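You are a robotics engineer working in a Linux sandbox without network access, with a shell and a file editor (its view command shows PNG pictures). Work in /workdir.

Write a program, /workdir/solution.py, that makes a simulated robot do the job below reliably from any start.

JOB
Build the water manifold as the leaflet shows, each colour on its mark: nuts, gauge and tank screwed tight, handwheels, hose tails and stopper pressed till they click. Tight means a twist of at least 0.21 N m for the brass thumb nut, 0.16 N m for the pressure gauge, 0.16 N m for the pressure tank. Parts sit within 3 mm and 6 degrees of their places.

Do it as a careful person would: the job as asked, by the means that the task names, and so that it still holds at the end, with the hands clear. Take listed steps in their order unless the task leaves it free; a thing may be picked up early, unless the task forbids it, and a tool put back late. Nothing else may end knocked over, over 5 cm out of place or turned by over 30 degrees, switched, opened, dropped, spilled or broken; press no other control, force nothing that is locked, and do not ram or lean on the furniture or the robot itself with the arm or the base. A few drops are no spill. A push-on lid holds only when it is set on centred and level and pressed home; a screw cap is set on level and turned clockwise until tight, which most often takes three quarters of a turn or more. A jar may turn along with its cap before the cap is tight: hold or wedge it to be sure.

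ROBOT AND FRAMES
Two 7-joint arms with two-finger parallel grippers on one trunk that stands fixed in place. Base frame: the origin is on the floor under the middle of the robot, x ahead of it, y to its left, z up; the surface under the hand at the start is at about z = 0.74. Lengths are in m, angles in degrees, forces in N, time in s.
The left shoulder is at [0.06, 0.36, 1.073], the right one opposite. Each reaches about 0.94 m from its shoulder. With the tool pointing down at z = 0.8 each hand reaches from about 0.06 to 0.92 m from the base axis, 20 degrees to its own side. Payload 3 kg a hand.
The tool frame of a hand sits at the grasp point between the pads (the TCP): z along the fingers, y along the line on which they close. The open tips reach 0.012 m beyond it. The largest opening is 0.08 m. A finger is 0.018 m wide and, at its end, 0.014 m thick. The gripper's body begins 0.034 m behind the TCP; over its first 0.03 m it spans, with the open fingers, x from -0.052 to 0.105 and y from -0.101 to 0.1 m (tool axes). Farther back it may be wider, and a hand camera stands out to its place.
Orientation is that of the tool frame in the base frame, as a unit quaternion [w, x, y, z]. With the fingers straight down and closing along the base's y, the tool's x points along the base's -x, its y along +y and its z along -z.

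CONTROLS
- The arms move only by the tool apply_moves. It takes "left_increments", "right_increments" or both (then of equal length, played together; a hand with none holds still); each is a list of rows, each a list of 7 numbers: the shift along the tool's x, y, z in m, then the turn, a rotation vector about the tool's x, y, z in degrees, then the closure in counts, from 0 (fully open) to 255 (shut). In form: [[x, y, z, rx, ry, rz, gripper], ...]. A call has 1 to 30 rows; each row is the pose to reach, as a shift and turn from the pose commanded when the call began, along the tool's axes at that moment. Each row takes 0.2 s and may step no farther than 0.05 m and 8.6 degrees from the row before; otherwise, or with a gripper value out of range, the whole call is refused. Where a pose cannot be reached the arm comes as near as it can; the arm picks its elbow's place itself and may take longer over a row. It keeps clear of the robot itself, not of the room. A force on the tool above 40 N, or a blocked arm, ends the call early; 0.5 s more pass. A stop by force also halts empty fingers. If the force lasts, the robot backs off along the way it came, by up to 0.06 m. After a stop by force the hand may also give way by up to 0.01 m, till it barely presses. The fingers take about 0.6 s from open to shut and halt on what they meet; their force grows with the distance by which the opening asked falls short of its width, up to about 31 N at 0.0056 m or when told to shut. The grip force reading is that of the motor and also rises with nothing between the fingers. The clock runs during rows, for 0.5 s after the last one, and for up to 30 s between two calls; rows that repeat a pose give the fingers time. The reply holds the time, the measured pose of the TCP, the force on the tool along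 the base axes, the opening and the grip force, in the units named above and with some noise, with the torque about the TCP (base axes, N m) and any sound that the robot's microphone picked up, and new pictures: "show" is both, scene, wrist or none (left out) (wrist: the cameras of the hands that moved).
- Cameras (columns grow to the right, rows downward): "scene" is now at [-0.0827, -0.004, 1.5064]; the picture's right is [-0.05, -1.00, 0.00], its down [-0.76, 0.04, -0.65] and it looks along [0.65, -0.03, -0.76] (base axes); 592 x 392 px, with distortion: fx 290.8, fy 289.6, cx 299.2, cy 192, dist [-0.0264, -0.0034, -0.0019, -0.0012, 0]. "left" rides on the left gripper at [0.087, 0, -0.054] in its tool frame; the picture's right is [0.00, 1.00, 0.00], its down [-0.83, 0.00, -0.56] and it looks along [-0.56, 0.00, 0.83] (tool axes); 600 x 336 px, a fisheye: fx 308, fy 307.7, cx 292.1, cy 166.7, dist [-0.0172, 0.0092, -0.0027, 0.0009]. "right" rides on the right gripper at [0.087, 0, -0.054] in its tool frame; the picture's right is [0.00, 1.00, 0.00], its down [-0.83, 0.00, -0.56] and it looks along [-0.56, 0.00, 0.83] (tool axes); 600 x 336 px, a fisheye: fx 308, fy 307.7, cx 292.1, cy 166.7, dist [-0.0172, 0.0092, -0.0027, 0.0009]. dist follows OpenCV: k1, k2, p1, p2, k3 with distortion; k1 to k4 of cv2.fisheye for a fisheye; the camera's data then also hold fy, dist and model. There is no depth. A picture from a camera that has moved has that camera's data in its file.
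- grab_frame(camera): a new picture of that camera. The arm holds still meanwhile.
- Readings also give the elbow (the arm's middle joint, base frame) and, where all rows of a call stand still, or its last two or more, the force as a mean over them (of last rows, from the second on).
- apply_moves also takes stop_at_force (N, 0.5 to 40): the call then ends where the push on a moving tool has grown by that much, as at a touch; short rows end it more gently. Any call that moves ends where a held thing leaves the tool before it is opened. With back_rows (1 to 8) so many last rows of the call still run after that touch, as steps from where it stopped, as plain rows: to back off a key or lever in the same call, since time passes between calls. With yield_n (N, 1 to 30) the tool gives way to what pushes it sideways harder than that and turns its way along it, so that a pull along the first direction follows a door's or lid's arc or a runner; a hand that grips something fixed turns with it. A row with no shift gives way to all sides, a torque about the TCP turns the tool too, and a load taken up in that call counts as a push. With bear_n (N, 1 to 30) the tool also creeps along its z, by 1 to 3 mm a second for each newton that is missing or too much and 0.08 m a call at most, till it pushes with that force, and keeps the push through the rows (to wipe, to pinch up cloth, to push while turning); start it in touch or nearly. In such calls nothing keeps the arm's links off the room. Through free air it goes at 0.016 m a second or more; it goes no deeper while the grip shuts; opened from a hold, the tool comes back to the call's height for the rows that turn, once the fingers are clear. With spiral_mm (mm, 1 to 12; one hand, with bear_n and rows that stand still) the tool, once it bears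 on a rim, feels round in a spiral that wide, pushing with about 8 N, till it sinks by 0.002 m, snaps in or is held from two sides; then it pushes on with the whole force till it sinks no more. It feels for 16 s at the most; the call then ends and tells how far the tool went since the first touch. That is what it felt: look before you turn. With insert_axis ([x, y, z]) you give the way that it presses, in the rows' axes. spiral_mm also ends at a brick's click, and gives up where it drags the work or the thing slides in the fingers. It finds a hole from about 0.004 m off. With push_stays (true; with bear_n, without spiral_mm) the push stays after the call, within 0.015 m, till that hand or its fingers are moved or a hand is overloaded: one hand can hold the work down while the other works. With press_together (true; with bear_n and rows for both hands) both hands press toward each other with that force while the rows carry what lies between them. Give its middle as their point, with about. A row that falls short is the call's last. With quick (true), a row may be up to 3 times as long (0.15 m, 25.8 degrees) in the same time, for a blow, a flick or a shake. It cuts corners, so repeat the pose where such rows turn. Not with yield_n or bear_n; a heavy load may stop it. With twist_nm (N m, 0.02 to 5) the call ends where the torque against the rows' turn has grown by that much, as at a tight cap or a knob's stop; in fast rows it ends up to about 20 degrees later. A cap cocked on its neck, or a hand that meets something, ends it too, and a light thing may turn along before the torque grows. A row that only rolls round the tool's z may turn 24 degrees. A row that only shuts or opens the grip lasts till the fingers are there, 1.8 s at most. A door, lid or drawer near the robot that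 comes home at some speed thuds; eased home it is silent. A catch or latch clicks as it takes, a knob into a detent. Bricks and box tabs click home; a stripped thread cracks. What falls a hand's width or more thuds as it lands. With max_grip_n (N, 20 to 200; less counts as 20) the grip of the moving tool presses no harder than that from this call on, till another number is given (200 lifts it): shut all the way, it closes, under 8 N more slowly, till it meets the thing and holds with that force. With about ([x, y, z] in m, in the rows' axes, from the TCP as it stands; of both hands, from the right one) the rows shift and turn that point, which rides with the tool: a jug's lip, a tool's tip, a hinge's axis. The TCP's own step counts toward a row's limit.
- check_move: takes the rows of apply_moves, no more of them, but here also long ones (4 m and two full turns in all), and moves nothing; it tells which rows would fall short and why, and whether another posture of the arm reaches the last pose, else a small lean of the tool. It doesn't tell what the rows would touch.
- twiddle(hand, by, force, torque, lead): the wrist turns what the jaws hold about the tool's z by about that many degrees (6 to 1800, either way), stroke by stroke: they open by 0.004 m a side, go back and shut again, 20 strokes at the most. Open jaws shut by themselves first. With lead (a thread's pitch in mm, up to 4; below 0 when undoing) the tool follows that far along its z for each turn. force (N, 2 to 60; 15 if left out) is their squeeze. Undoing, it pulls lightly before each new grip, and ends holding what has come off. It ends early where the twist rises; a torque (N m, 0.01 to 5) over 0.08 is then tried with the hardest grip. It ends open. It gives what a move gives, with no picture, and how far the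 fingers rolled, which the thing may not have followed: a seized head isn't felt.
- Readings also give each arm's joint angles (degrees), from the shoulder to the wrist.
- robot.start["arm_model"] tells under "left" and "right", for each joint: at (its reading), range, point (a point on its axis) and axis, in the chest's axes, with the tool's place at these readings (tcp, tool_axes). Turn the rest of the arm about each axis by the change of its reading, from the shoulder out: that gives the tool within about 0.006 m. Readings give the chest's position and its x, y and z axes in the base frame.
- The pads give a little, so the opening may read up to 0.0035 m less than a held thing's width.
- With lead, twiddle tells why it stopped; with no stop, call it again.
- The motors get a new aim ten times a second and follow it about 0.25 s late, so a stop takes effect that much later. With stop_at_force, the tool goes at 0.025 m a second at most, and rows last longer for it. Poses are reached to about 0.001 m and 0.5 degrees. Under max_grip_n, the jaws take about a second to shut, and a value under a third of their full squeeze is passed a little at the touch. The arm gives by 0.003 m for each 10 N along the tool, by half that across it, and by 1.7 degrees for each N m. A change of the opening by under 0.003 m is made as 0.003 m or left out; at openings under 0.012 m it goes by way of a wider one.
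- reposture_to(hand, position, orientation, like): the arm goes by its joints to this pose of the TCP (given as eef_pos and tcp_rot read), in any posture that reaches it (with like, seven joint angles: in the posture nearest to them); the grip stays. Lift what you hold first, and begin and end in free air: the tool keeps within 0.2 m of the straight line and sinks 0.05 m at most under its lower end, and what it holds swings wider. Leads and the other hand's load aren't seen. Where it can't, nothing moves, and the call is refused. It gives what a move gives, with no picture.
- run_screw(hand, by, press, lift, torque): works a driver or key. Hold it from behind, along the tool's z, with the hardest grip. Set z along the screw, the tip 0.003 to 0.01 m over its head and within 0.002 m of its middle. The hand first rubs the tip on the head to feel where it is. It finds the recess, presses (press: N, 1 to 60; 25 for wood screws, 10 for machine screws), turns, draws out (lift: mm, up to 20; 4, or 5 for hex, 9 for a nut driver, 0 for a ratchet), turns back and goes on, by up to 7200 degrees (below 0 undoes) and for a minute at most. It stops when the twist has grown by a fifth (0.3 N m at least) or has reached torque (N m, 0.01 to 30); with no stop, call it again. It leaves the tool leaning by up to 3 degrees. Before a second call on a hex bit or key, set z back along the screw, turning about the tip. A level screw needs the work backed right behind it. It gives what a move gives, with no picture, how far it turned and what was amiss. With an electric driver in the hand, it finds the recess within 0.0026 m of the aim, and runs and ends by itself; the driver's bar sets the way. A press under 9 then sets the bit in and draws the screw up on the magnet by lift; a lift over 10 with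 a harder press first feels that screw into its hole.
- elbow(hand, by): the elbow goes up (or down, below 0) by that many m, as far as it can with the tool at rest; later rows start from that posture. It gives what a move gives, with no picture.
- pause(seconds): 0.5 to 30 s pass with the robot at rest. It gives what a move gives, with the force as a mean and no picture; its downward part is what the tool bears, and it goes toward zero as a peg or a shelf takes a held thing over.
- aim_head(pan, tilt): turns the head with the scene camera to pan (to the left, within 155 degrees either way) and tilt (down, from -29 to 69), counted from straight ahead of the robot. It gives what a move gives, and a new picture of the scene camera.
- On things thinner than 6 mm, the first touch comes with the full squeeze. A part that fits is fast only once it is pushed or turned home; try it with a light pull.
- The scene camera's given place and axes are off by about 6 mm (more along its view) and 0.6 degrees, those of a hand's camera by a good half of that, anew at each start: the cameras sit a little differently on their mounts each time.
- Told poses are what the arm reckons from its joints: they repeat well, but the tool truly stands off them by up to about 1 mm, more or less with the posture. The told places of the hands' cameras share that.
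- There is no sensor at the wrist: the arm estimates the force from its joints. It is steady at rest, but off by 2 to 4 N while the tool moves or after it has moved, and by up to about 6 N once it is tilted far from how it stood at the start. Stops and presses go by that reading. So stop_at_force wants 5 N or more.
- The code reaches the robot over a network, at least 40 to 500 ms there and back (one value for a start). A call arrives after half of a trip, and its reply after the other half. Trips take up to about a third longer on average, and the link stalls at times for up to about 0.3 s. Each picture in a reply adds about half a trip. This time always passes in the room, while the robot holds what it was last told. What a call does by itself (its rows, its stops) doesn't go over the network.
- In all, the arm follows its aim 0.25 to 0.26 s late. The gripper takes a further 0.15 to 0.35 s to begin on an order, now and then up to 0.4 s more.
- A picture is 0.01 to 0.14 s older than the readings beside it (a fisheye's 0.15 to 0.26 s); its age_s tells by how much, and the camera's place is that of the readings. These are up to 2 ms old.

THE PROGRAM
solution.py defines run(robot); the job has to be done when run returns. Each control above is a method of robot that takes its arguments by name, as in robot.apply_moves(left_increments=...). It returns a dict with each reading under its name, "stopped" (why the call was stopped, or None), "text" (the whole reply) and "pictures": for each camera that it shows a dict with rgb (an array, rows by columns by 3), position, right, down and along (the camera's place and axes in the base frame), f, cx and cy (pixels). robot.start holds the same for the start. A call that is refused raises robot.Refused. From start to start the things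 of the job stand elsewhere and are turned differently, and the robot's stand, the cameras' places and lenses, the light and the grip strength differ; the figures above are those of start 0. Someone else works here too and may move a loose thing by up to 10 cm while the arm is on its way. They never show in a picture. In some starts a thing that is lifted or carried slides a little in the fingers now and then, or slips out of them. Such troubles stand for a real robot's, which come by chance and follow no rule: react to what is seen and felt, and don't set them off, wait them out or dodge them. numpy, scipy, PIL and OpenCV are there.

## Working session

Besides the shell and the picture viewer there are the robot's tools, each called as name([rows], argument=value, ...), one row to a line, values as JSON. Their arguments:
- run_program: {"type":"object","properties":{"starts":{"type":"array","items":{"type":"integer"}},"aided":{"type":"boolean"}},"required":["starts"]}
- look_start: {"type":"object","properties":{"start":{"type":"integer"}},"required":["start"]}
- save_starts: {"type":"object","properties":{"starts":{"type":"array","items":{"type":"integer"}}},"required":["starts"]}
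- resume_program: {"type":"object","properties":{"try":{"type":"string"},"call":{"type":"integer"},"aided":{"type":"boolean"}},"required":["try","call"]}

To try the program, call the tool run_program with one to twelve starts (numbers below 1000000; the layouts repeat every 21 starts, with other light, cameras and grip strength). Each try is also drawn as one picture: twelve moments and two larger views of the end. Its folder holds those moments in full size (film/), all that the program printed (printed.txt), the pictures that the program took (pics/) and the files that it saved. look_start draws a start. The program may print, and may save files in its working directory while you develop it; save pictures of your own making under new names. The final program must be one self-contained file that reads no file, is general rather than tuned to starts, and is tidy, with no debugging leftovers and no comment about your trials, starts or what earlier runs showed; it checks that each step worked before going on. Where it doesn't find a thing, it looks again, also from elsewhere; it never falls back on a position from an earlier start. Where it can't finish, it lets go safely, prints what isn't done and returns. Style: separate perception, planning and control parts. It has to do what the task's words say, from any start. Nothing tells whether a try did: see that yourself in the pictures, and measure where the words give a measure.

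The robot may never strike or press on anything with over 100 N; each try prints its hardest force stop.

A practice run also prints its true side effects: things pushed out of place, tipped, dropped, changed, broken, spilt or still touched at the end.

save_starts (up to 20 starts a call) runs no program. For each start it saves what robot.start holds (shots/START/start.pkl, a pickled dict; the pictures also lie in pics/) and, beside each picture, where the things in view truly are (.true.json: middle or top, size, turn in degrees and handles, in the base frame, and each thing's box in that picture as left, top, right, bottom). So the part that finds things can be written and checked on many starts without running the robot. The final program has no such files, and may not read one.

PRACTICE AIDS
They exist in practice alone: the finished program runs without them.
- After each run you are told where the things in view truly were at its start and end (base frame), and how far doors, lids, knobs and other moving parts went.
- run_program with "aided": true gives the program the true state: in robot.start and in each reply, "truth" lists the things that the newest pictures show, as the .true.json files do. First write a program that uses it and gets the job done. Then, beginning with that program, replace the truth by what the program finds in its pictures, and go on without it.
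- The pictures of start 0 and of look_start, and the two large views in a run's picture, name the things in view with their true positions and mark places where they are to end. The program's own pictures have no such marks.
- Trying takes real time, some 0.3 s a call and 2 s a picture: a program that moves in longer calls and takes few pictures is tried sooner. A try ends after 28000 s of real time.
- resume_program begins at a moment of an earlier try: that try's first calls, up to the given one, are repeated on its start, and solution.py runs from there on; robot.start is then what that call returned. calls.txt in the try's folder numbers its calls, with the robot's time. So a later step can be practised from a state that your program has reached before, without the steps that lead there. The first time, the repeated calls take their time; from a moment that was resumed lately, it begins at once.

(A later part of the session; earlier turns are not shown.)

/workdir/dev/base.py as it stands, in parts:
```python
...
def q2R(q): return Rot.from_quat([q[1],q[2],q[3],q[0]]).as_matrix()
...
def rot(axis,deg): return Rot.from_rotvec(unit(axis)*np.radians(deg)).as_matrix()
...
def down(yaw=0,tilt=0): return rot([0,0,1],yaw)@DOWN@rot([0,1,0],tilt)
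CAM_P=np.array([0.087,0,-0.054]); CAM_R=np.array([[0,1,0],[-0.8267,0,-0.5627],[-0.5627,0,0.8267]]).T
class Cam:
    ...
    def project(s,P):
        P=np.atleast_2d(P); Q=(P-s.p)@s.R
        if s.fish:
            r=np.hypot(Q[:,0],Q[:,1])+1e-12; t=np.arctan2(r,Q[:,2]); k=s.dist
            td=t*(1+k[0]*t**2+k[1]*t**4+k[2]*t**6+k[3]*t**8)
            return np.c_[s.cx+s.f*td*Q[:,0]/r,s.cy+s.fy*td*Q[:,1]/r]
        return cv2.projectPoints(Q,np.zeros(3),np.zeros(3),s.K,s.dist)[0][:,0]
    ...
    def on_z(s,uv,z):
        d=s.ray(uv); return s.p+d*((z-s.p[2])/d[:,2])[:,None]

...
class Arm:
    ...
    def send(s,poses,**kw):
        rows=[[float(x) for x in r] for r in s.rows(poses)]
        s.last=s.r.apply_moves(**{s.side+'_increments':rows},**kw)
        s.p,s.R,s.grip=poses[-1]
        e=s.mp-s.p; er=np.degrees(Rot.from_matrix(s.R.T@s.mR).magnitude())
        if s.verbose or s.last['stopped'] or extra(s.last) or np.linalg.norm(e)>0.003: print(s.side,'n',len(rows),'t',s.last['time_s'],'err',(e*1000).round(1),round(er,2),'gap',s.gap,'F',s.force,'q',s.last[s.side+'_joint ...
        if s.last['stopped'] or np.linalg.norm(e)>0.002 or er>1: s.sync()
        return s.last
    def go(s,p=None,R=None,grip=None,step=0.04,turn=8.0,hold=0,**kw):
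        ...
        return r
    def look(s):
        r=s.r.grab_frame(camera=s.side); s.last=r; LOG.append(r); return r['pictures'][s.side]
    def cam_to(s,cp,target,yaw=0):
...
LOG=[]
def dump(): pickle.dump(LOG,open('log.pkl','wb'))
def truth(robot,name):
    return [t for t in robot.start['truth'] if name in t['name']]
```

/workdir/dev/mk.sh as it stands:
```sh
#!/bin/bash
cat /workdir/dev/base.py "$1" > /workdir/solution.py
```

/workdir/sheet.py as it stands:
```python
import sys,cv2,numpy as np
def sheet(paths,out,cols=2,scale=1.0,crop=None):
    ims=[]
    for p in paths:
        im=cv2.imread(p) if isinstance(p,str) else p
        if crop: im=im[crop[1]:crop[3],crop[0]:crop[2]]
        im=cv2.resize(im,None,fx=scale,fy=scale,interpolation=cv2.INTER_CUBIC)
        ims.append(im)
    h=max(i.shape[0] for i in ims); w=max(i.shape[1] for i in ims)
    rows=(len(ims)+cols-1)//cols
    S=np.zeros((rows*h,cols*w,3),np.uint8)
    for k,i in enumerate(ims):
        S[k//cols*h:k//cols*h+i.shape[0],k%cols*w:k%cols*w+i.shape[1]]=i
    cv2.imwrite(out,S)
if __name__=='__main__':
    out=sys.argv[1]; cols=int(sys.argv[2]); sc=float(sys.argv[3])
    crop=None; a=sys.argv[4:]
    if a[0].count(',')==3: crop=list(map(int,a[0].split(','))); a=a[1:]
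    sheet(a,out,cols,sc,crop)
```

```bash
cd /workdir; ls -d runs/*/; ls runs/005*; cat runs/005*/printed.txt; tail -qn1 runs/00[67]*/printed.txt
```

```text
runs/002_start1/
runs/003_start0/
runs/004_start0/
runs/005_start0/
runs/005_start13/
runs/005_start2/
runs/005_start0:
calls.txt
film
film.png
log.pkl
pics
printed.txt
solution.py

runs/005_start13:
calls.txt
film
film.png
log.pkl
pics
printed.txt
solution.py

runs/005_start2:
calls.txt
film
film.png
log.pkl
pics
printed.txt
solution.py
<class 'list'> 16 ['manifold block', 'valve cartridge', 'valve cartridge', 'valve cartridge', 'valve cartridge', 'keeper plate', 'valve handwheel', 'hose tail', 'valve handwheel', 'hose tail', 'valve handwheel', 'hose tail', 'valve handwheel', 'blanking stopper', 'brass thumb nut', 'brass thumb nut']
right n 8 t 57.7 err [ 0.3  0.6 -0.6] 0.34 gap 0.0799 F [-0.1 -0.5  0.7] q [29.2, 15.6, -1.2, 125.8, 0.4, 38.9, 27.8] None []
right n 1 t 58.5 err [ 0.6  0.7 -0.3] 0.11 gap 0.0799 F [-0.8  0.   0.5] q [29.1, 15.6, -1.1, 125.8, 0.6, 38.7, 27.6] None []
   cmd [ 0.551 -0.1    0.9  ] [-0.   -0.   -0.11]
right n 1 t 59.2 err [ 0.6  0.7 -0.2] 0.11 gap 0.0799 F [-1.2  0.   0.2] q [29.0, 15.7, -1.2, 125.6, 0.6, 38.7, 27.5] None []
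   cmd [ 0.552 -0.1    0.9  ] [-0.   -0.   -0.11]
right n 1 t 60.0 err [ 0.5  0.4 -0.4] 0.11 gap 0.0799 F [-1.5 -0.2  0.2] q [29.0, 15.8, -1.2, 125.4, 0.6, 38.8, 27.5] None []
   cmd [ 0.553 -0.1    0.9  ] [-0.   -0.   -0.11]
right n 1 t 61.6 err [-0.5  0.  -0.1] 0.16 gap 0.0799 F [-0.6  0.2 -0.1] q [29.0, 15.6, -1.2, 125.7, 0.6, 38.6, 27.4] None []
   cmd [ 0.553 -0.1    0.9  ] [ 0.11 -0.   -0.11]
right n 1 t 62.3 err [ 0.5 -0.1 -0.3] 0.11 gap 0.0799 F [-0.6  0.4 -0.2] q [29.0, 15.6, -1.2, 125.7, 0.6, 38.7, 27.4] None []
   cmd [ 0.552 -0.1    0.9  ] [-0.   -0.   -0.11]
right n 1 t 63.1 err [ 0.4 -0.1 -0.2] 0.11 gap 0.0799 F [0.2 0.1 0.1] q [29.0, 15.5, -1.2, 125.9, 0.6, 38.6, 27.5] None []
   cmd [ 0.551 -0.1    0.9  ] [-0.   -0.   -0.11]
right n 1 t 63.9 err [-0.6 -0.3 -0.1] 0.0 gap 0.0799 F [ 0.3 -0.8 -0.1] q [29.1, 15.5, -1.1, 126.0, 0.5, 38.6, 27.7] None []
   cmd [ 0.551 -0.099  0.9  ] [-0. -0. -0.]
right n 1 t 64.7 err [-0.5 -0.3 -0.2] 0.0 gap 0.0799 F [ 0.2 -1.2 -0.6] q [29.2, 15.5, -1.1, 125.9, 0.5, 38.6, 27.7] None []
   cmd [ 0.551 -0.098  0.9  ] [-0. -0. -0.]
right n 1 t 65.5 err [-0.3  0.   0.3] 0.16 gap 0.0799 F [-0.6 -0.5  1.4] q [29.1, 16.6, -1.0, 126.0, 0.6, 37.4, 27.7] None []
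   cmd [ 0.551 -0.098  0.89 ] [ 0.11 -0.   -0.11]
right n 1 t 66.3 err [-0.2 -0.1 -0.1] 0.11 gap 0.0799 F [-0.2  0.6  0.8] q [29.1, 17.9, -1.0, 126.0, 0.6, 36.1, 27.7] None []
   cmd [ 0.551 -0.098  0.88 ] [-0.   -0.   -0.11]
right n 1 t 67.1 err [-0.4 -0.2 -0.4] 0.11 gap 0.0799 F [-1.2 -0.4 -0.2] q [29.1, 16.7, -1.0, 126.0, 0.5, 37.3, 27.8] None []
   cmd [ 0.551 -0.098  0.89 ] [-0.   -0.   -0.11]
right n 1 t 67.9 err [-0.4 -0.1  0. ] 0.0 gap 0.0799 F [-0.9 -0.1 -0.7] q [29.1, 15.5, -1.0, 125.9, 0.5, 38.7, 27.8] None []
   cmd [ 0.551 -0.098  0.9  ] [-0. -0. -0.]
right n 1 t 68.7 err [-0.3  0.   0. ] 0.11 gap 0.0799 F [-1.   0.  -0.3] q [29.1, 15.5, -1.0, 125.9, 0.5, 38.6, 27.8] None []
   cmd [ 0.551 -0.098  0.9  ] [-0.   -0.   -0.11]
right n 1 t 69.5 err [-0.4  0.   0. ] 0.11 gap 0.0799 F [-1.   0.  -0.3] q [29.1, 15.5, -1.0, 125.9, 0.5, 38.6, 27.8] None []
   cmd [ 0.551 -0.098  0.9  ] [-0.   -0.   -0.11]
[0.5506, -0.098, 0.9] [0.0, 0.001, 1.0, 0.0] [-1.0, -0.1, -0.4]
[0.5506, -0.098, 0.9] [0.0, 0.001, 1.0, 0.0] [-1.1, -0.1, -0.5]
[0.5506, -0.098, 0.9] [0.0, 0.001, 1.0, 0.0] [-1.0, -0.2, -0.4]
real 101.88681149482727
<class 'list'> 16 ['manifold block', 'valve cartridge', 'valve cartridge', 'valve cartridge', 'valve cartridge', 'keeper plate', 'valve handwheel', 'hose tail', 'valve handwheel', 'hose tail', 'valve handwheel', 'hose tail', 'valve handwheel', 'blanking stopper', 'brass thumb nut', 'brass thumb nut']
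left n 11 t 45.3 err [-12.8 -22.9  19.7] 25.86 gap 0.0801 F [-1.5  1.5  1.1] q [44.1, 68.2, -12.9, 27.0, 25.8, 96.6, 63.7] None ['left hand out of reach, approached as far as the arm can: row 8 (row 8: the arm is stretched; short by 0.004 m and 4.0 degrees)']
left n 5 t 51.2 err [ 0.6 12.9 -0.4] 0.28 gap 0.0801 F [-0.6  2.1  2.2] q [30.1, 67.3, 39.6, 48.3, -37.7, 74.3, 59.7] None ['left hand out of reach, approached as far as the arm can: row 5 (row 5: the arm would meet the other arm; short by 0.012 m and 0.0 degrees)']
right n 8 t 63.9 err [ 0.3  0.9 -0.2] 0.38 gap 0.0801 F [0.6 0.2 0.3] q [12.9, 16.1, 15.1, 125.7, -6.5, 39.3, 32.5] None []
right n 1 t 64.8 err [0.1 0.  0.1] 0.32 gap 0.0801 F [-0.2  0.6  0. ] q [12.8, 16.0, 15.1, 125.8, -6.4, 39.0, 32.2] None []
   cmd [ 0.551 -0.1    0.9  ] [0.   0.23 0.23]
right n 1 t 65.7 err [0.1 0.2 0. ] 0.32 gap 0.0801 F [-0.8  0.  -0.5] q [12.8, 16.2, 15.1, 125.6, -6.4, 39.1, 32.1] None []
   cmd [ 0.552 -0.1    0.9  ] [0.   0.23 0.23]
right n 1 t 66.7 err [0.  0.9 0.2] 0.32 gap 0.0801 F [-1.  -0.3 -0.5] q [12.8, 16.4, 15.1, 125.3, -6.5, 39.2, 32.2] None []
   cmd [ 0.553 -0.1    0.9  ] [0.   0.23 0.23]
right n 1 t 67.6 err [0.1 0.9 0.1] 0.32 gap 0.0801 F [-0.9 -0.3 -0.6] q [12.8, 16.3, 15.1, 125.3, -6.5, 39.2, 32.2] None []
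   cmd [ 0.553 -0.1    0.9  ] [0.   0.23 0.23]
right n 1 t 68.5 err [ 0.1 -0.1 -0.2] 0.32 gap 0.0801 F [ 0.6 -0.3 -1.2] q [12.8, 16.1, 15.1, 125.6, -6.4, 39.1, 32.1] None []
   cmd [ 0.552 -0.1    0.9  ] [0.   0.23 0.23]
right n 1 t 69.5 err [-0.1  0.3  0.1] 0.32 gap 0.0801 F [ 0.4  0.1 -1.1] q [12.8, 16.0, 15.1, 125.8, -6.4, 39.0, 32.2] None []
   cmd [ 0.551 -0.1    0.9  ] [0.   0.23 0.23]
right n 1 t 70.4 err [0.1 0.5 0.4] 0.32 gap 0.0801 F [ 0.5  0.3 -0.8] q [12.9, 16.1, 15.1, 125.6, -6.5, 39.1, 32.3] None []
   cmd [ 0.551 -0.099  0.9  ] [0.   0.23 0.23]
right n 1 t 71.3 err [ 0.3  0.3 -0.1] 0.32 gap 0.0801 F [ 0.6 -0.2 -0.5] q [13.0, 16.2, 15.1, 125.5, -6.5, 39.1, 32.4] None []
   cmd [ 0.551 -0.098  0.9  ] [0.   0.23 0.23]
right n 1 t 72.2 err [0.5 0.2 1. ] 0.26 gap 0.0801 F [-0.8  1.3  0.9] q [13.1, 17.3, 14.9, 125.6, -7.0, 38.0, 32.8] None []
   cmd [ 0.551 -0.098  0.89 ] [0.   0.11 0.23]
right n 1 t 73.2 err [ 0.4  0.4 -0.3] 0.32 gap 0.0801 F [-0.9  0.3  0.9] q [13.4, 18.6, 14.6, 125.6, -7.6, 36.7, 33.1] None []
   cmd [ 0.551 -0.098  0.88 ] [0.   0.23 0.23]
right n 1 t 74.1 err [ 0.4  0.3 -0.1] 0.26 gap 0.0801 F [-0.3 -1.8  0.7] q [13.2, 17.4, 14.8, 125.6, -7.0, 37.8, 32.8] None []
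   cmd [ 0.551 -0.098  0.89 ] [0.   0.23 0.11]
right n 1 t 75.0 err [ 0.2  0.2 -0.1] 0.32 gap 0.0801 F [-0.5 -0.3  0.6] q [13.0, 16.2, 15.1, 125.5, -6.4, 39.1, 32.4] None []
   cmd [ 0.551 -0.098  0.9  ] [0.   0.23 0.23]
right n 1 t 76.0 err [ 0.2  0.2 -0.1] 0.32 gap 0.0801 F [-0.5 -0.3  0.7] q [13.0, 16.2, 15.1, 125.5, -6.4, 39.1, 32.4] None []
   cmd [ 0.551 -0.098  0.9  ] [0.   0.23 0.23]
right n 1 t 76.9 err [ 0.2  0.2 -0.1] 0.32 gap 0.0801 F [-0.5 -0.3  0.7] q [13.0, 16.2, 15.1, 125.5, -6.4, 39.1, 32.4] None []
   cmd [ 0.551 -0.098  0.9  ] [0.   0.23 0.23]
[0.5512, -0.0978, 0.8999] [-0.002, -0.002, 1.0, 0.0] [-0.5, -0.3, 0.8]
[0.5512, -0.0978, 0.8999] [-0.002, -0.002, 1.0, 0.0] [-0.5, -0.2, 0.6]
[0.5512, -0.0978, 0.8999] [-0.002, -0.002, 1.0, 0.0] [-0.6, -0.2, 0.7]
real 108.9394781589508
<class 'list'> 16 ['manifold block', 'valve cartridge', 'valve cartridge', 'valve cartridge', 'valve cartridge', 'keeper plate', 'valve handwheel', 'hose tail', 'valve handwheel', 'hose tail', 'valve handwheel', 'hose tail', 'valve handwheel', 'blanking stopper', 'brass thumb nut', 'brass thumb nut']
right n 8 t 68.0 err [-0.5  0.8 -0.5] 0.5 gap 0.0801 F [ 0.7 -0.5  1.2] q [25.6, 15.5, 2.5, 125.9, -1.4, 38.9, 29.4] None []
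right n 1 t 69.1 err [-0.3  0.3 -0.2] 0.32 gap 0.0801 F [ 0.6 -0.1  0.7] q [25.5, 15.5, 2.5, 126.0, -1.3, 38.7, 29.1] None []
   cmd [ 0.551 -0.1    0.9  ] [-0.23 -0.   -0.23]
right n 1 t 70.2 err [-0.4  0.4 -0.3] 0.32 gap 0.0801 F [0.7 0.  0.5] q [25.5, 15.6, 2.5, 125.8, -1.3, 38.7, 29.1] None []
   cmd [ 0.552 -0.1    0.9  ] [-0.23 -0.   -0.23]
right n 1 t 71.5 err [-0.3  0.3 -0.2] 0.32 gap 0.0801 F [0.3 0.1 0.1] q [25.4, 15.7, 2.4, 125.6, -1.3, 38.8, 29.0] None []
   cmd [ 0.553 -0.1    0.9  ] [-0.23 -0.   -0.23]
right n 1 t 72.6 err [-0.3  0.3 -0.1] 0.32 gap 0.0801 F [0.3 0.1 0.2] q [25.4, 15.7, 2.4, 125.6, -1.3, 38.8, 29.0] None []
   cmd [ 0.553 -0.1    0.9  ] [-0.23 -0.   -0.23]
right n 1 t 73.8 err [-0.5  0.6  0. ] 0.32 gap 0.0801 F [-0.1  0.   0.5] q [25.5, 15.6, 2.5, 125.8, -1.3, 38.7, 29.1] None []
   cmd [ 0.552 -0.1    0.9  ] [-0.23 -0.   -0.23]
right n 1 t 75.0 err [-0.4  0.4 -0.1] 0.32 gap 0.0801 F [ 0.2 -0.1  0.5] q [25.5, 15.5, 2.5, 126.0, -1.3, 38.6, 29.1] None []
   cmd [ 0.551 -0.1    0.9  ] [-0.23 -0.   -0.23]
right n 1 t 76.1 err [-0.3  0.4 -0.2] 0.32 gap 0.0801 F [0.3 0.2 0.6] q [25.6, 15.5, 2.5, 125.9, -1.3, 38.7, 29.2] None []
   cmd [ 0.551 -0.099  0.9  ] [-0.23 -0.   -0.23]
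right n 1 t 77.3 err [-0.6  0.4 -0.1] 0.32 gap 0.0801 F [0.4 0.2 0.9] q [25.6, 15.6, 2.5, 125.8, -1.3, 38.7, 29.3] None []
   cmd [ 0.551 -0.098  0.9  ] [-0.23 -0.   -0.23]
right n 1 t 78.4 err [-0.2  0.2  0.6] 0.26 gap 0.0801 F [0.3 0.8 0.7] q [28.4, 16.7, -0.2, 125.9, -0.1, 37.5, 28.4] None []
   cmd [ 0.551 -0.098  0.89 ] [-0.11 -0.   -0.23]
right n 1 t 79.6 err [-0.2  0.5  0.1] 0.32 gap 0.0801 F [ 0.6 -0.6  1. ] q [28.4, 17.9, -0.2, 125.9, -0.1, 36.3, 28.5] None []
   cmd [ 0.551 -0.098  0.88 ] [-0.23 -0.   -0.23]
right n 1 t 80.7 err [-0.4  0.4  0.1] 0.34 gap 0.0801 F [-0.2 -0.5  1. ] q [28.4, 16.7, -0.2, 125.9, -0.2, 37.4, 28.5] None []
   cmd [ 0.551 -0.098  0.89 ] [-0.23 -0.11 -0.23]
right n 1 t 81.9 err [-0.5  0.1 -0.1] 0.32 gap 0.0801 F [ 0.4 -0.1  0.6] q [28.3, 15.5, -0.2, 125.8, -0.2, 38.7, 28.5] None []
   cmd [ 0.551 -0.098  0.9  ] [-0.23 -0.   -0.23]
right n 1 t 83.1 err [-0.5  0.2 -0.1] 0.32 gap 0.0801 F [0.2 0.  0.9] q [28.3, 15.5, -0.2, 125.8, -0.2, 38.7, 28.5] None []
   cmd [ 0.551 -0.098  0.9  ] [-0.23 -0.   -0.23]
right n 1 t 84.2 err [-0.5  0.2 -0.1] 0.32 gap 0.0801 F [ 0.2 -0.2  0.9] q [28.3, 15.5, -0.2, 125.8, -0.2, 38.7, 28.5] None []
   cmd [ 0.551 -0.098  0.9  ] [-0.23 -0.   -0.23]
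[0.5505, -0.0978, 0.8999] [0.0, 0.002, 1.0, -0.002] [0.3, 0.0, 0.9]
[0.5505, -0.0978, 0.8999] [0.0, 0.002, 1.0, -0.002] [0.4, -0.1, 1.0]
[0.5505, -0.0978, 0.8999] [0.0, 0.002, 1.0, -0.002] [0.3, -0.1, 0.9]
real 113.25914311408997tail: cannot open 'runs/00[67]*/printed.txt' for reading: No such file or directory
```

```bash
cd /workdir
python3 - <<'E'
import pickle,cv2
from sheet import sheet
L=pickle.load(open('runs/005_start0/log.pkl','rb'))
ims=[cv2.rotate(list(r['pictures'].values())[0]['rgb'][:,:,::-1].copy(),cv2.ROTATE_180) for r in L]
sheet([ims[i] for i in (4,6,14,7)],'v/a.png',2,1.5)
E
```

```text
(no output)
```

View /workdir/v/a.png

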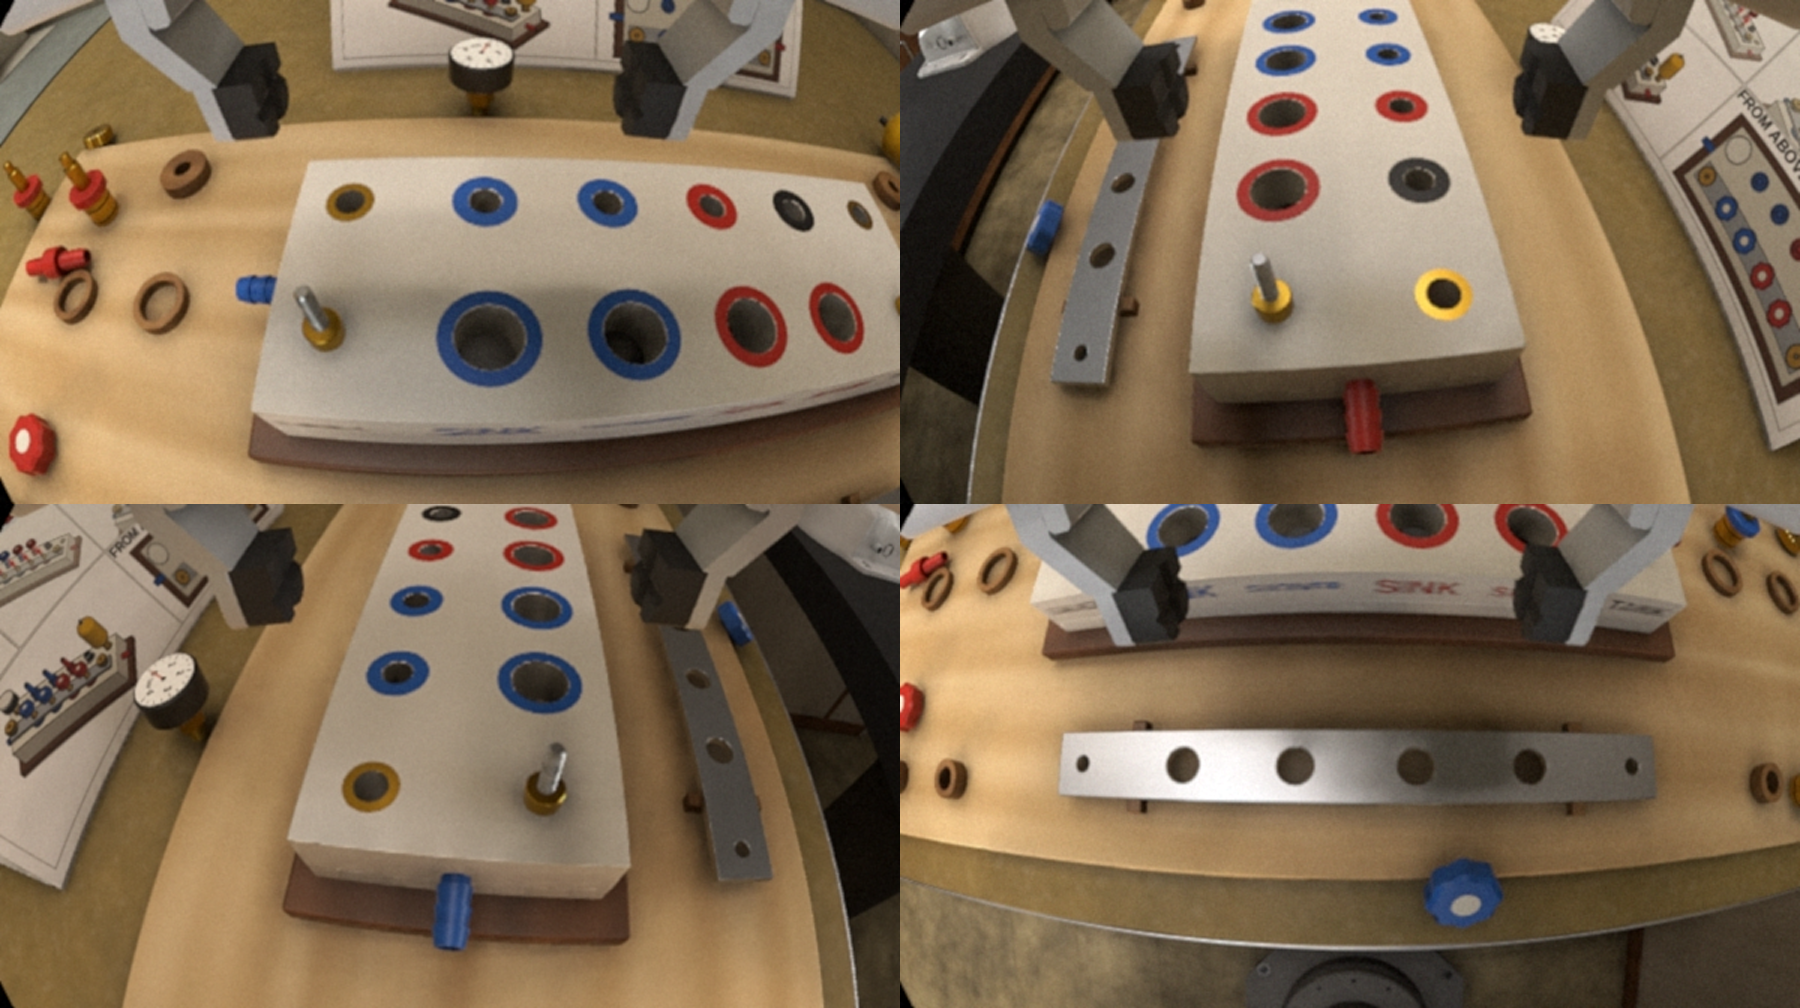

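```bash
cd /workdir; cat > dev/ba.py <<'E'
import sys; sys.path.insert(0,'/workdir/dev')
from base import *
from scipy.optimize import least_squares
from scipy.ndimage import map_coordinates
def ortho(c,x0,x1,y0,y1,z,res=0.001):
    xs=np.arange(x1,x0,-res); ys=np.arange(y1,y0,-res)
    X,Y=np.meshgrid(xs,ys,indexing='ij'); uv=c.project(np.c_[X.ravel(),Y.ravel(),np.full(X.size,z)]).astype(np.float32)
    return cv2.remap(c.rgb,uv[:,0].reshape(X.shape),uv[:,1].reshape(X.shape),cv2.INTER_CUBIC)
def corr(d,side,r,x):
    """camera with a correction x (3 shift in camera axes, 3 rotvec)"""
    c=Cam(d); U,_,V=np.linalg.svd(c.R); c.R=U@V
    c.p=c.p+c.R@x[:3]; c.R=c.R@Rot.from_rotvec(x[3:]).as_matrix(); return c
def ring_edges(c,C,r,w=0.003):
    a=np.linspace(0,2*np.pi,40,endpoint=False); t=np.linspace(-w,w,25)
    P=C+np.stack([np.cos(a),np.sin(a),0*a],1)[:,None]*(r+t)[None,:,None]
    uv=c.project(P.reshape(-1,3)).reshape(40,25,2)
    if uv[...,0].min()<3 or uv[...,0].max()>596 or uv[...,1].min()<3 or uv[...,1].max()>332: return None
    g=c.rgb.astype(np.float32).min(2)
    v=map_coordinates(g,[uv[...,1],uv[...,0]],order=1)
    lo=v[:,:4].mean(1); hi=v[:,-4:].mean(1)
    ok=(hi-lo>30)&(hi>0.8*np.median(hi))&(lo<np.median(lo)+20)
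    if ok.sum()<30: return None
    fr=((hi[:,None]-v)/(hi-lo+1e-6)[:,None]); e=np.clip((fr.sum(1)-0.5),0,23.9)
    i=e.astype(int); f=(e-i)[:,None]; k=np.arange(40)
    return (uv[k,i]*(1-f)+uv[k,i+1]*f)[ok]
if __name__=='__main__':
  for st,(bx,by,yaw) in ((0,(0.555,-0.01,-90)),(2,(0.552,-0.026,92)),(13,(0.597,-0.152,80))):
    L=pickle.load(open(f'runs/005_start{st}/log.pkl','rb'))
    V=[(list(r['pictures'])[0],list(r['pictures'].values())[0],r) for r in L]
    Rb=rot([0,0,1],yaw)
    loc=np.array([[x,y,0] for y in (-0.026,0.03) for x in (-0.075,-0.025,0.025,0.075)]); rad=np.array([0.0175]*4+[0.0135]*4)
    x=np.r_[np.zeros(12),0.799,(loc@Rb.T)[:,:2].ravel()+np.tile([bx,by],8),rad]
    # coarse: blobs
    for it in range(5):
        obs=[]
        for vi,(side,d,r) in enumerate(V):
            c=corr(d,side,r,x[:6] if side=='right' else x[6:12])
            for k in range(8):
                C=np.r_[x[13+2*k:15+2*k],x[12]]
                if it==0:
                    o=ortho(c,C[0]-0.025,C[0]+0.025,C[1]-0.025,C[1]+0.025,C[2]); g=o.min(2).astype(float); m=(g<0.6*np.percentile(g,85)).astype(np.uint8)
                    n,lab,s,cen=cv2.connectedComponentsWithStats(m)
                    if n<2: continue
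                    j=1+s[1:,4].argmax()
                    if abs(s[j,2]-2000*rad[k])>5 or abs(s[j,3]-2000*rad[k])>5: continue
                    C=C+[0.025-0.001*(s[j,1]+s[j,3]/2-.5),0.025-0.001*(s[j,0]+s[j,2]/2-.5),0]
                e=ring_edges(c,C,x[29+k])
                if e is not None: obs.append((vi,k,e))
        def res(x):
            cs=[corr(d,side,r,x[:6] if side=='right' else x[6:12]) for side,d,r in V]
            out=[]
            for vi,k,e in obs:
                P=cs[vi].on_z(e,x[12]); out.append((np.linalg.norm(P[:,:2]-x[13+2*k:15+2*k],axis=1)-x[29+k])*1000)
            return np.concatenate(out+[x[:12]*10])
        s=least_squares(res,x,loss='soft_l1',f_scale=0.4,x_scale=1e-3); x=s.x
    print(st,len(obs),'rms',np.sqrt(np.mean(s.fun**2)).round(3),'R',(x[:3]*1000).round(1),np.degrees(x[3:6]).round(2),'L',(x[6:9]*1000).round(1),np.degrees(x[9:12]).round(2),'z',x[12].round(4))
    P=np.c_[x[13:29].reshape(8,2)-[bx,by],np.zeros(8)]@Rb
    print((P[:,:2].T*1000).round(1),(x[29:]*1000).round(2))
    cs=[corr(d,side,r,x[:6] if side=='right' else x[6:12]) for side,d,r in V]
    o=''
    for vi in range(len(V)):
        A=[];b=[]
        for v,k,e in obs:
            if v==vi:
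                Q=cs[vi].on_z(e,x[12])[:,:2]-x[13+2*k:15+2*k]; n=np.linalg.norm(Q,axis=1); A.append(Q/n[:,None]); b.append(n-x[29+k])
        if A: o+=str((np.linalg.lstsq(np.vstack(A),np.concatenate(b),rcond=None)[0]*1000).round(1))
    print(o)
    for side in ('right','left'):
        m=np.array([q2R(r[side+'_tcp_rot']).T@(np.array(d['position'])-r[side+'_eef_pos']) for s_,d,r in V if s_==side]); print(side,(m.mean(0)*1000).round(2),(m.std(0)*1000).round(2),end=' ')
    print()
    pickle.dump(x,open(f'dev/ba{st}.pkl','wb'))
E
python3 dev/ba.py
```

```text
0 99 rms 0.566 R [-2.6  3.6  1. ] [-0.19 -0.02  0.05] L [-1.   1.4  3. ] [ 0.2   0.59 -0.23] z 0.7985
[[-77.1 -25.   27.   78.9 -77.2 -25.1  26.8  78.8]
 [-28.9 -28.8 -28.7 -28.6  30.9  31.1  31.2  31.3]] [17.43 17.43 17.75 17.72 12.83 12.83 13.17 13.15]
[0.4 0.7][-0.  -0.9][ 0.1 -0.3][ 0.4 -0.7][ 0.2 -0.1][-0.4  0.2][ 0.  -0.4][-0.5  0.1][1.  0.8][-0.4  0.4][-0.   0.6][0.  0.1][-0.9 -0.5]Traceback (most recent call last):
  File "/workdir/dev/ba.py", line 69, in <module>
    m=np.array([q2R(r[side+'_tcp_rot']).T@(np.array(d['position'])-r[side+'_eef_pos']) for s_,d,r in V if s_==side]); print(side,(m.mean(0)*1000).round(2),(m.std(0)*1000).round(2),end=' ')
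                    ~^^^^^^^^^^^^^^^^^
KeyError: 'right_tcp_rot'
```

```bash
cd /workdir; python3 - <<'E'
import pickle
L=pickle.load(open('runs/005_start0/log.pkl','rb'))
r=L[0]; print({k:(v if k!='pictures' else {a:b for a,b in v['right'].items() if a!='rgb'}) for k,v in r.items() if k!='truth'})
E
```

```text
{'stopped': None, 'text': 'taken', 'taken': '', 'pictures': {'position': array([ 0.3857, -0.0104,  1.0465]), 'right': array([-9.0e-04,  1.0e+00, -4.3e-03]), 'down': array([0.8262, 0.0031, 0.5634]), 'along': array([ 0.5634, -0.0031, -0.8262]), 'f': 308.0, 'cx': 292.1, 'cy': 166.7, 'fy': 307.7, 'dist': array([-0.0172,  0.0092, -0.0027,  0.0009]), 'model': 'fisheye', 'age_s': 0.248}}
```

```bash
cd /workdir; python3 - <<'E'
s=open('dev/base.py').read()
s=s.replace("""    def look(s):
        r=s.r.grab_frame(camera=s.side); s.last=r; LOG.append(r); return r['pictures'][s.side]""","""    def look(s,p=None,R=None,tag='',**kw):
        r=s.go(p,R,hold=2,show='wrist',**kw)
        if s.side not in r['pictures']: r=s.go(hold=1,show='wrist')
        r['tag']=tag; LOG.append(r); return r['pictures'][s.side]
    def see(s,t,yaw,d,tilt=0,tag='',roll=0):
        R=rot(rot([0,0,1],yaw)@[1,0,0],roll)@down(yaw,tilt); cp=np.array(t)-d*(R@CAM_R[:,2]); return s.look(cp-R@CAM_P,R,tag)""")
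s=s.replace("print(s.side,'n'","say(s.side,'n'")
s+='''
def say(*a):
    with open('log.txt','a') as f: print(*a,file=f)
'''
open('dev/base.py','w').write(s)
E
cat > dev/x4.py <<'E'
def run(robot):
    t0=time.time()
    a=Arm(robot,'right'); b=Arm(robot,'left')
    LOG.append(robot.start)
    c=np.array(truth(robot,'block')[0]['centre']); c[2]=0.8
    b.go([0.38,0.42,1.08])
    for h,sg in ((a,-1),(b,1)):
        for t,yaw,d,tilt in (((-0.01,0,0),0,0.28,0),((0,sg*0.02,0),-sg*80,0.26,0),((0,sg*0.06,0),sg*80,0.28,-15),((0,sg*0.04,0),0,0.22,-30)):
            h.see(c+t,yaw,d,tilt,'cal')
        for t,yaw,d,tilt in (((-0.13,sg*0.05,-0.05),0,0.28,-25),((-0.10,sg*0.32,-0.05),0,0.28,-25),((0.04,sg*0.32,-0.05),0,0.28,-10),((0.17,sg*0.32,-0.05),0,0.3,0),((0.18,sg*0.08,-0.05),0,0.3,0)):
            h.see(c+t,yaw,d,tilt,'survey')
        h.go([0.38,sg*0.40,1.08],down())
    dump()
    print('real',round(time.time()-t0))
E
python3 -c "
import sys; sys.path.insert(0,'dev')
from base import *
print((down(0,-30)@CAM_R[:,2]).round(2),(down(0,30)@CAM_R[:,2]).round(2))"
dev/mk.sh dev/x4.py
```

```text
[ 0.9   0.   -0.43] [ 0.07  0.   -1.  ]
```

```bash
cd /workdir; sed -i 's/sg\*80,0.28,-15/sg*80,0.28,10/; s/0,0.22,-30/0,0.22,25/; s/0,0.28,-25/0,0.28,25/g; s/0,0.28,-10/0,0.28,10/' dev/x4.py; dev/mk.sh dev/x4.py
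```

```text
(no output)
```

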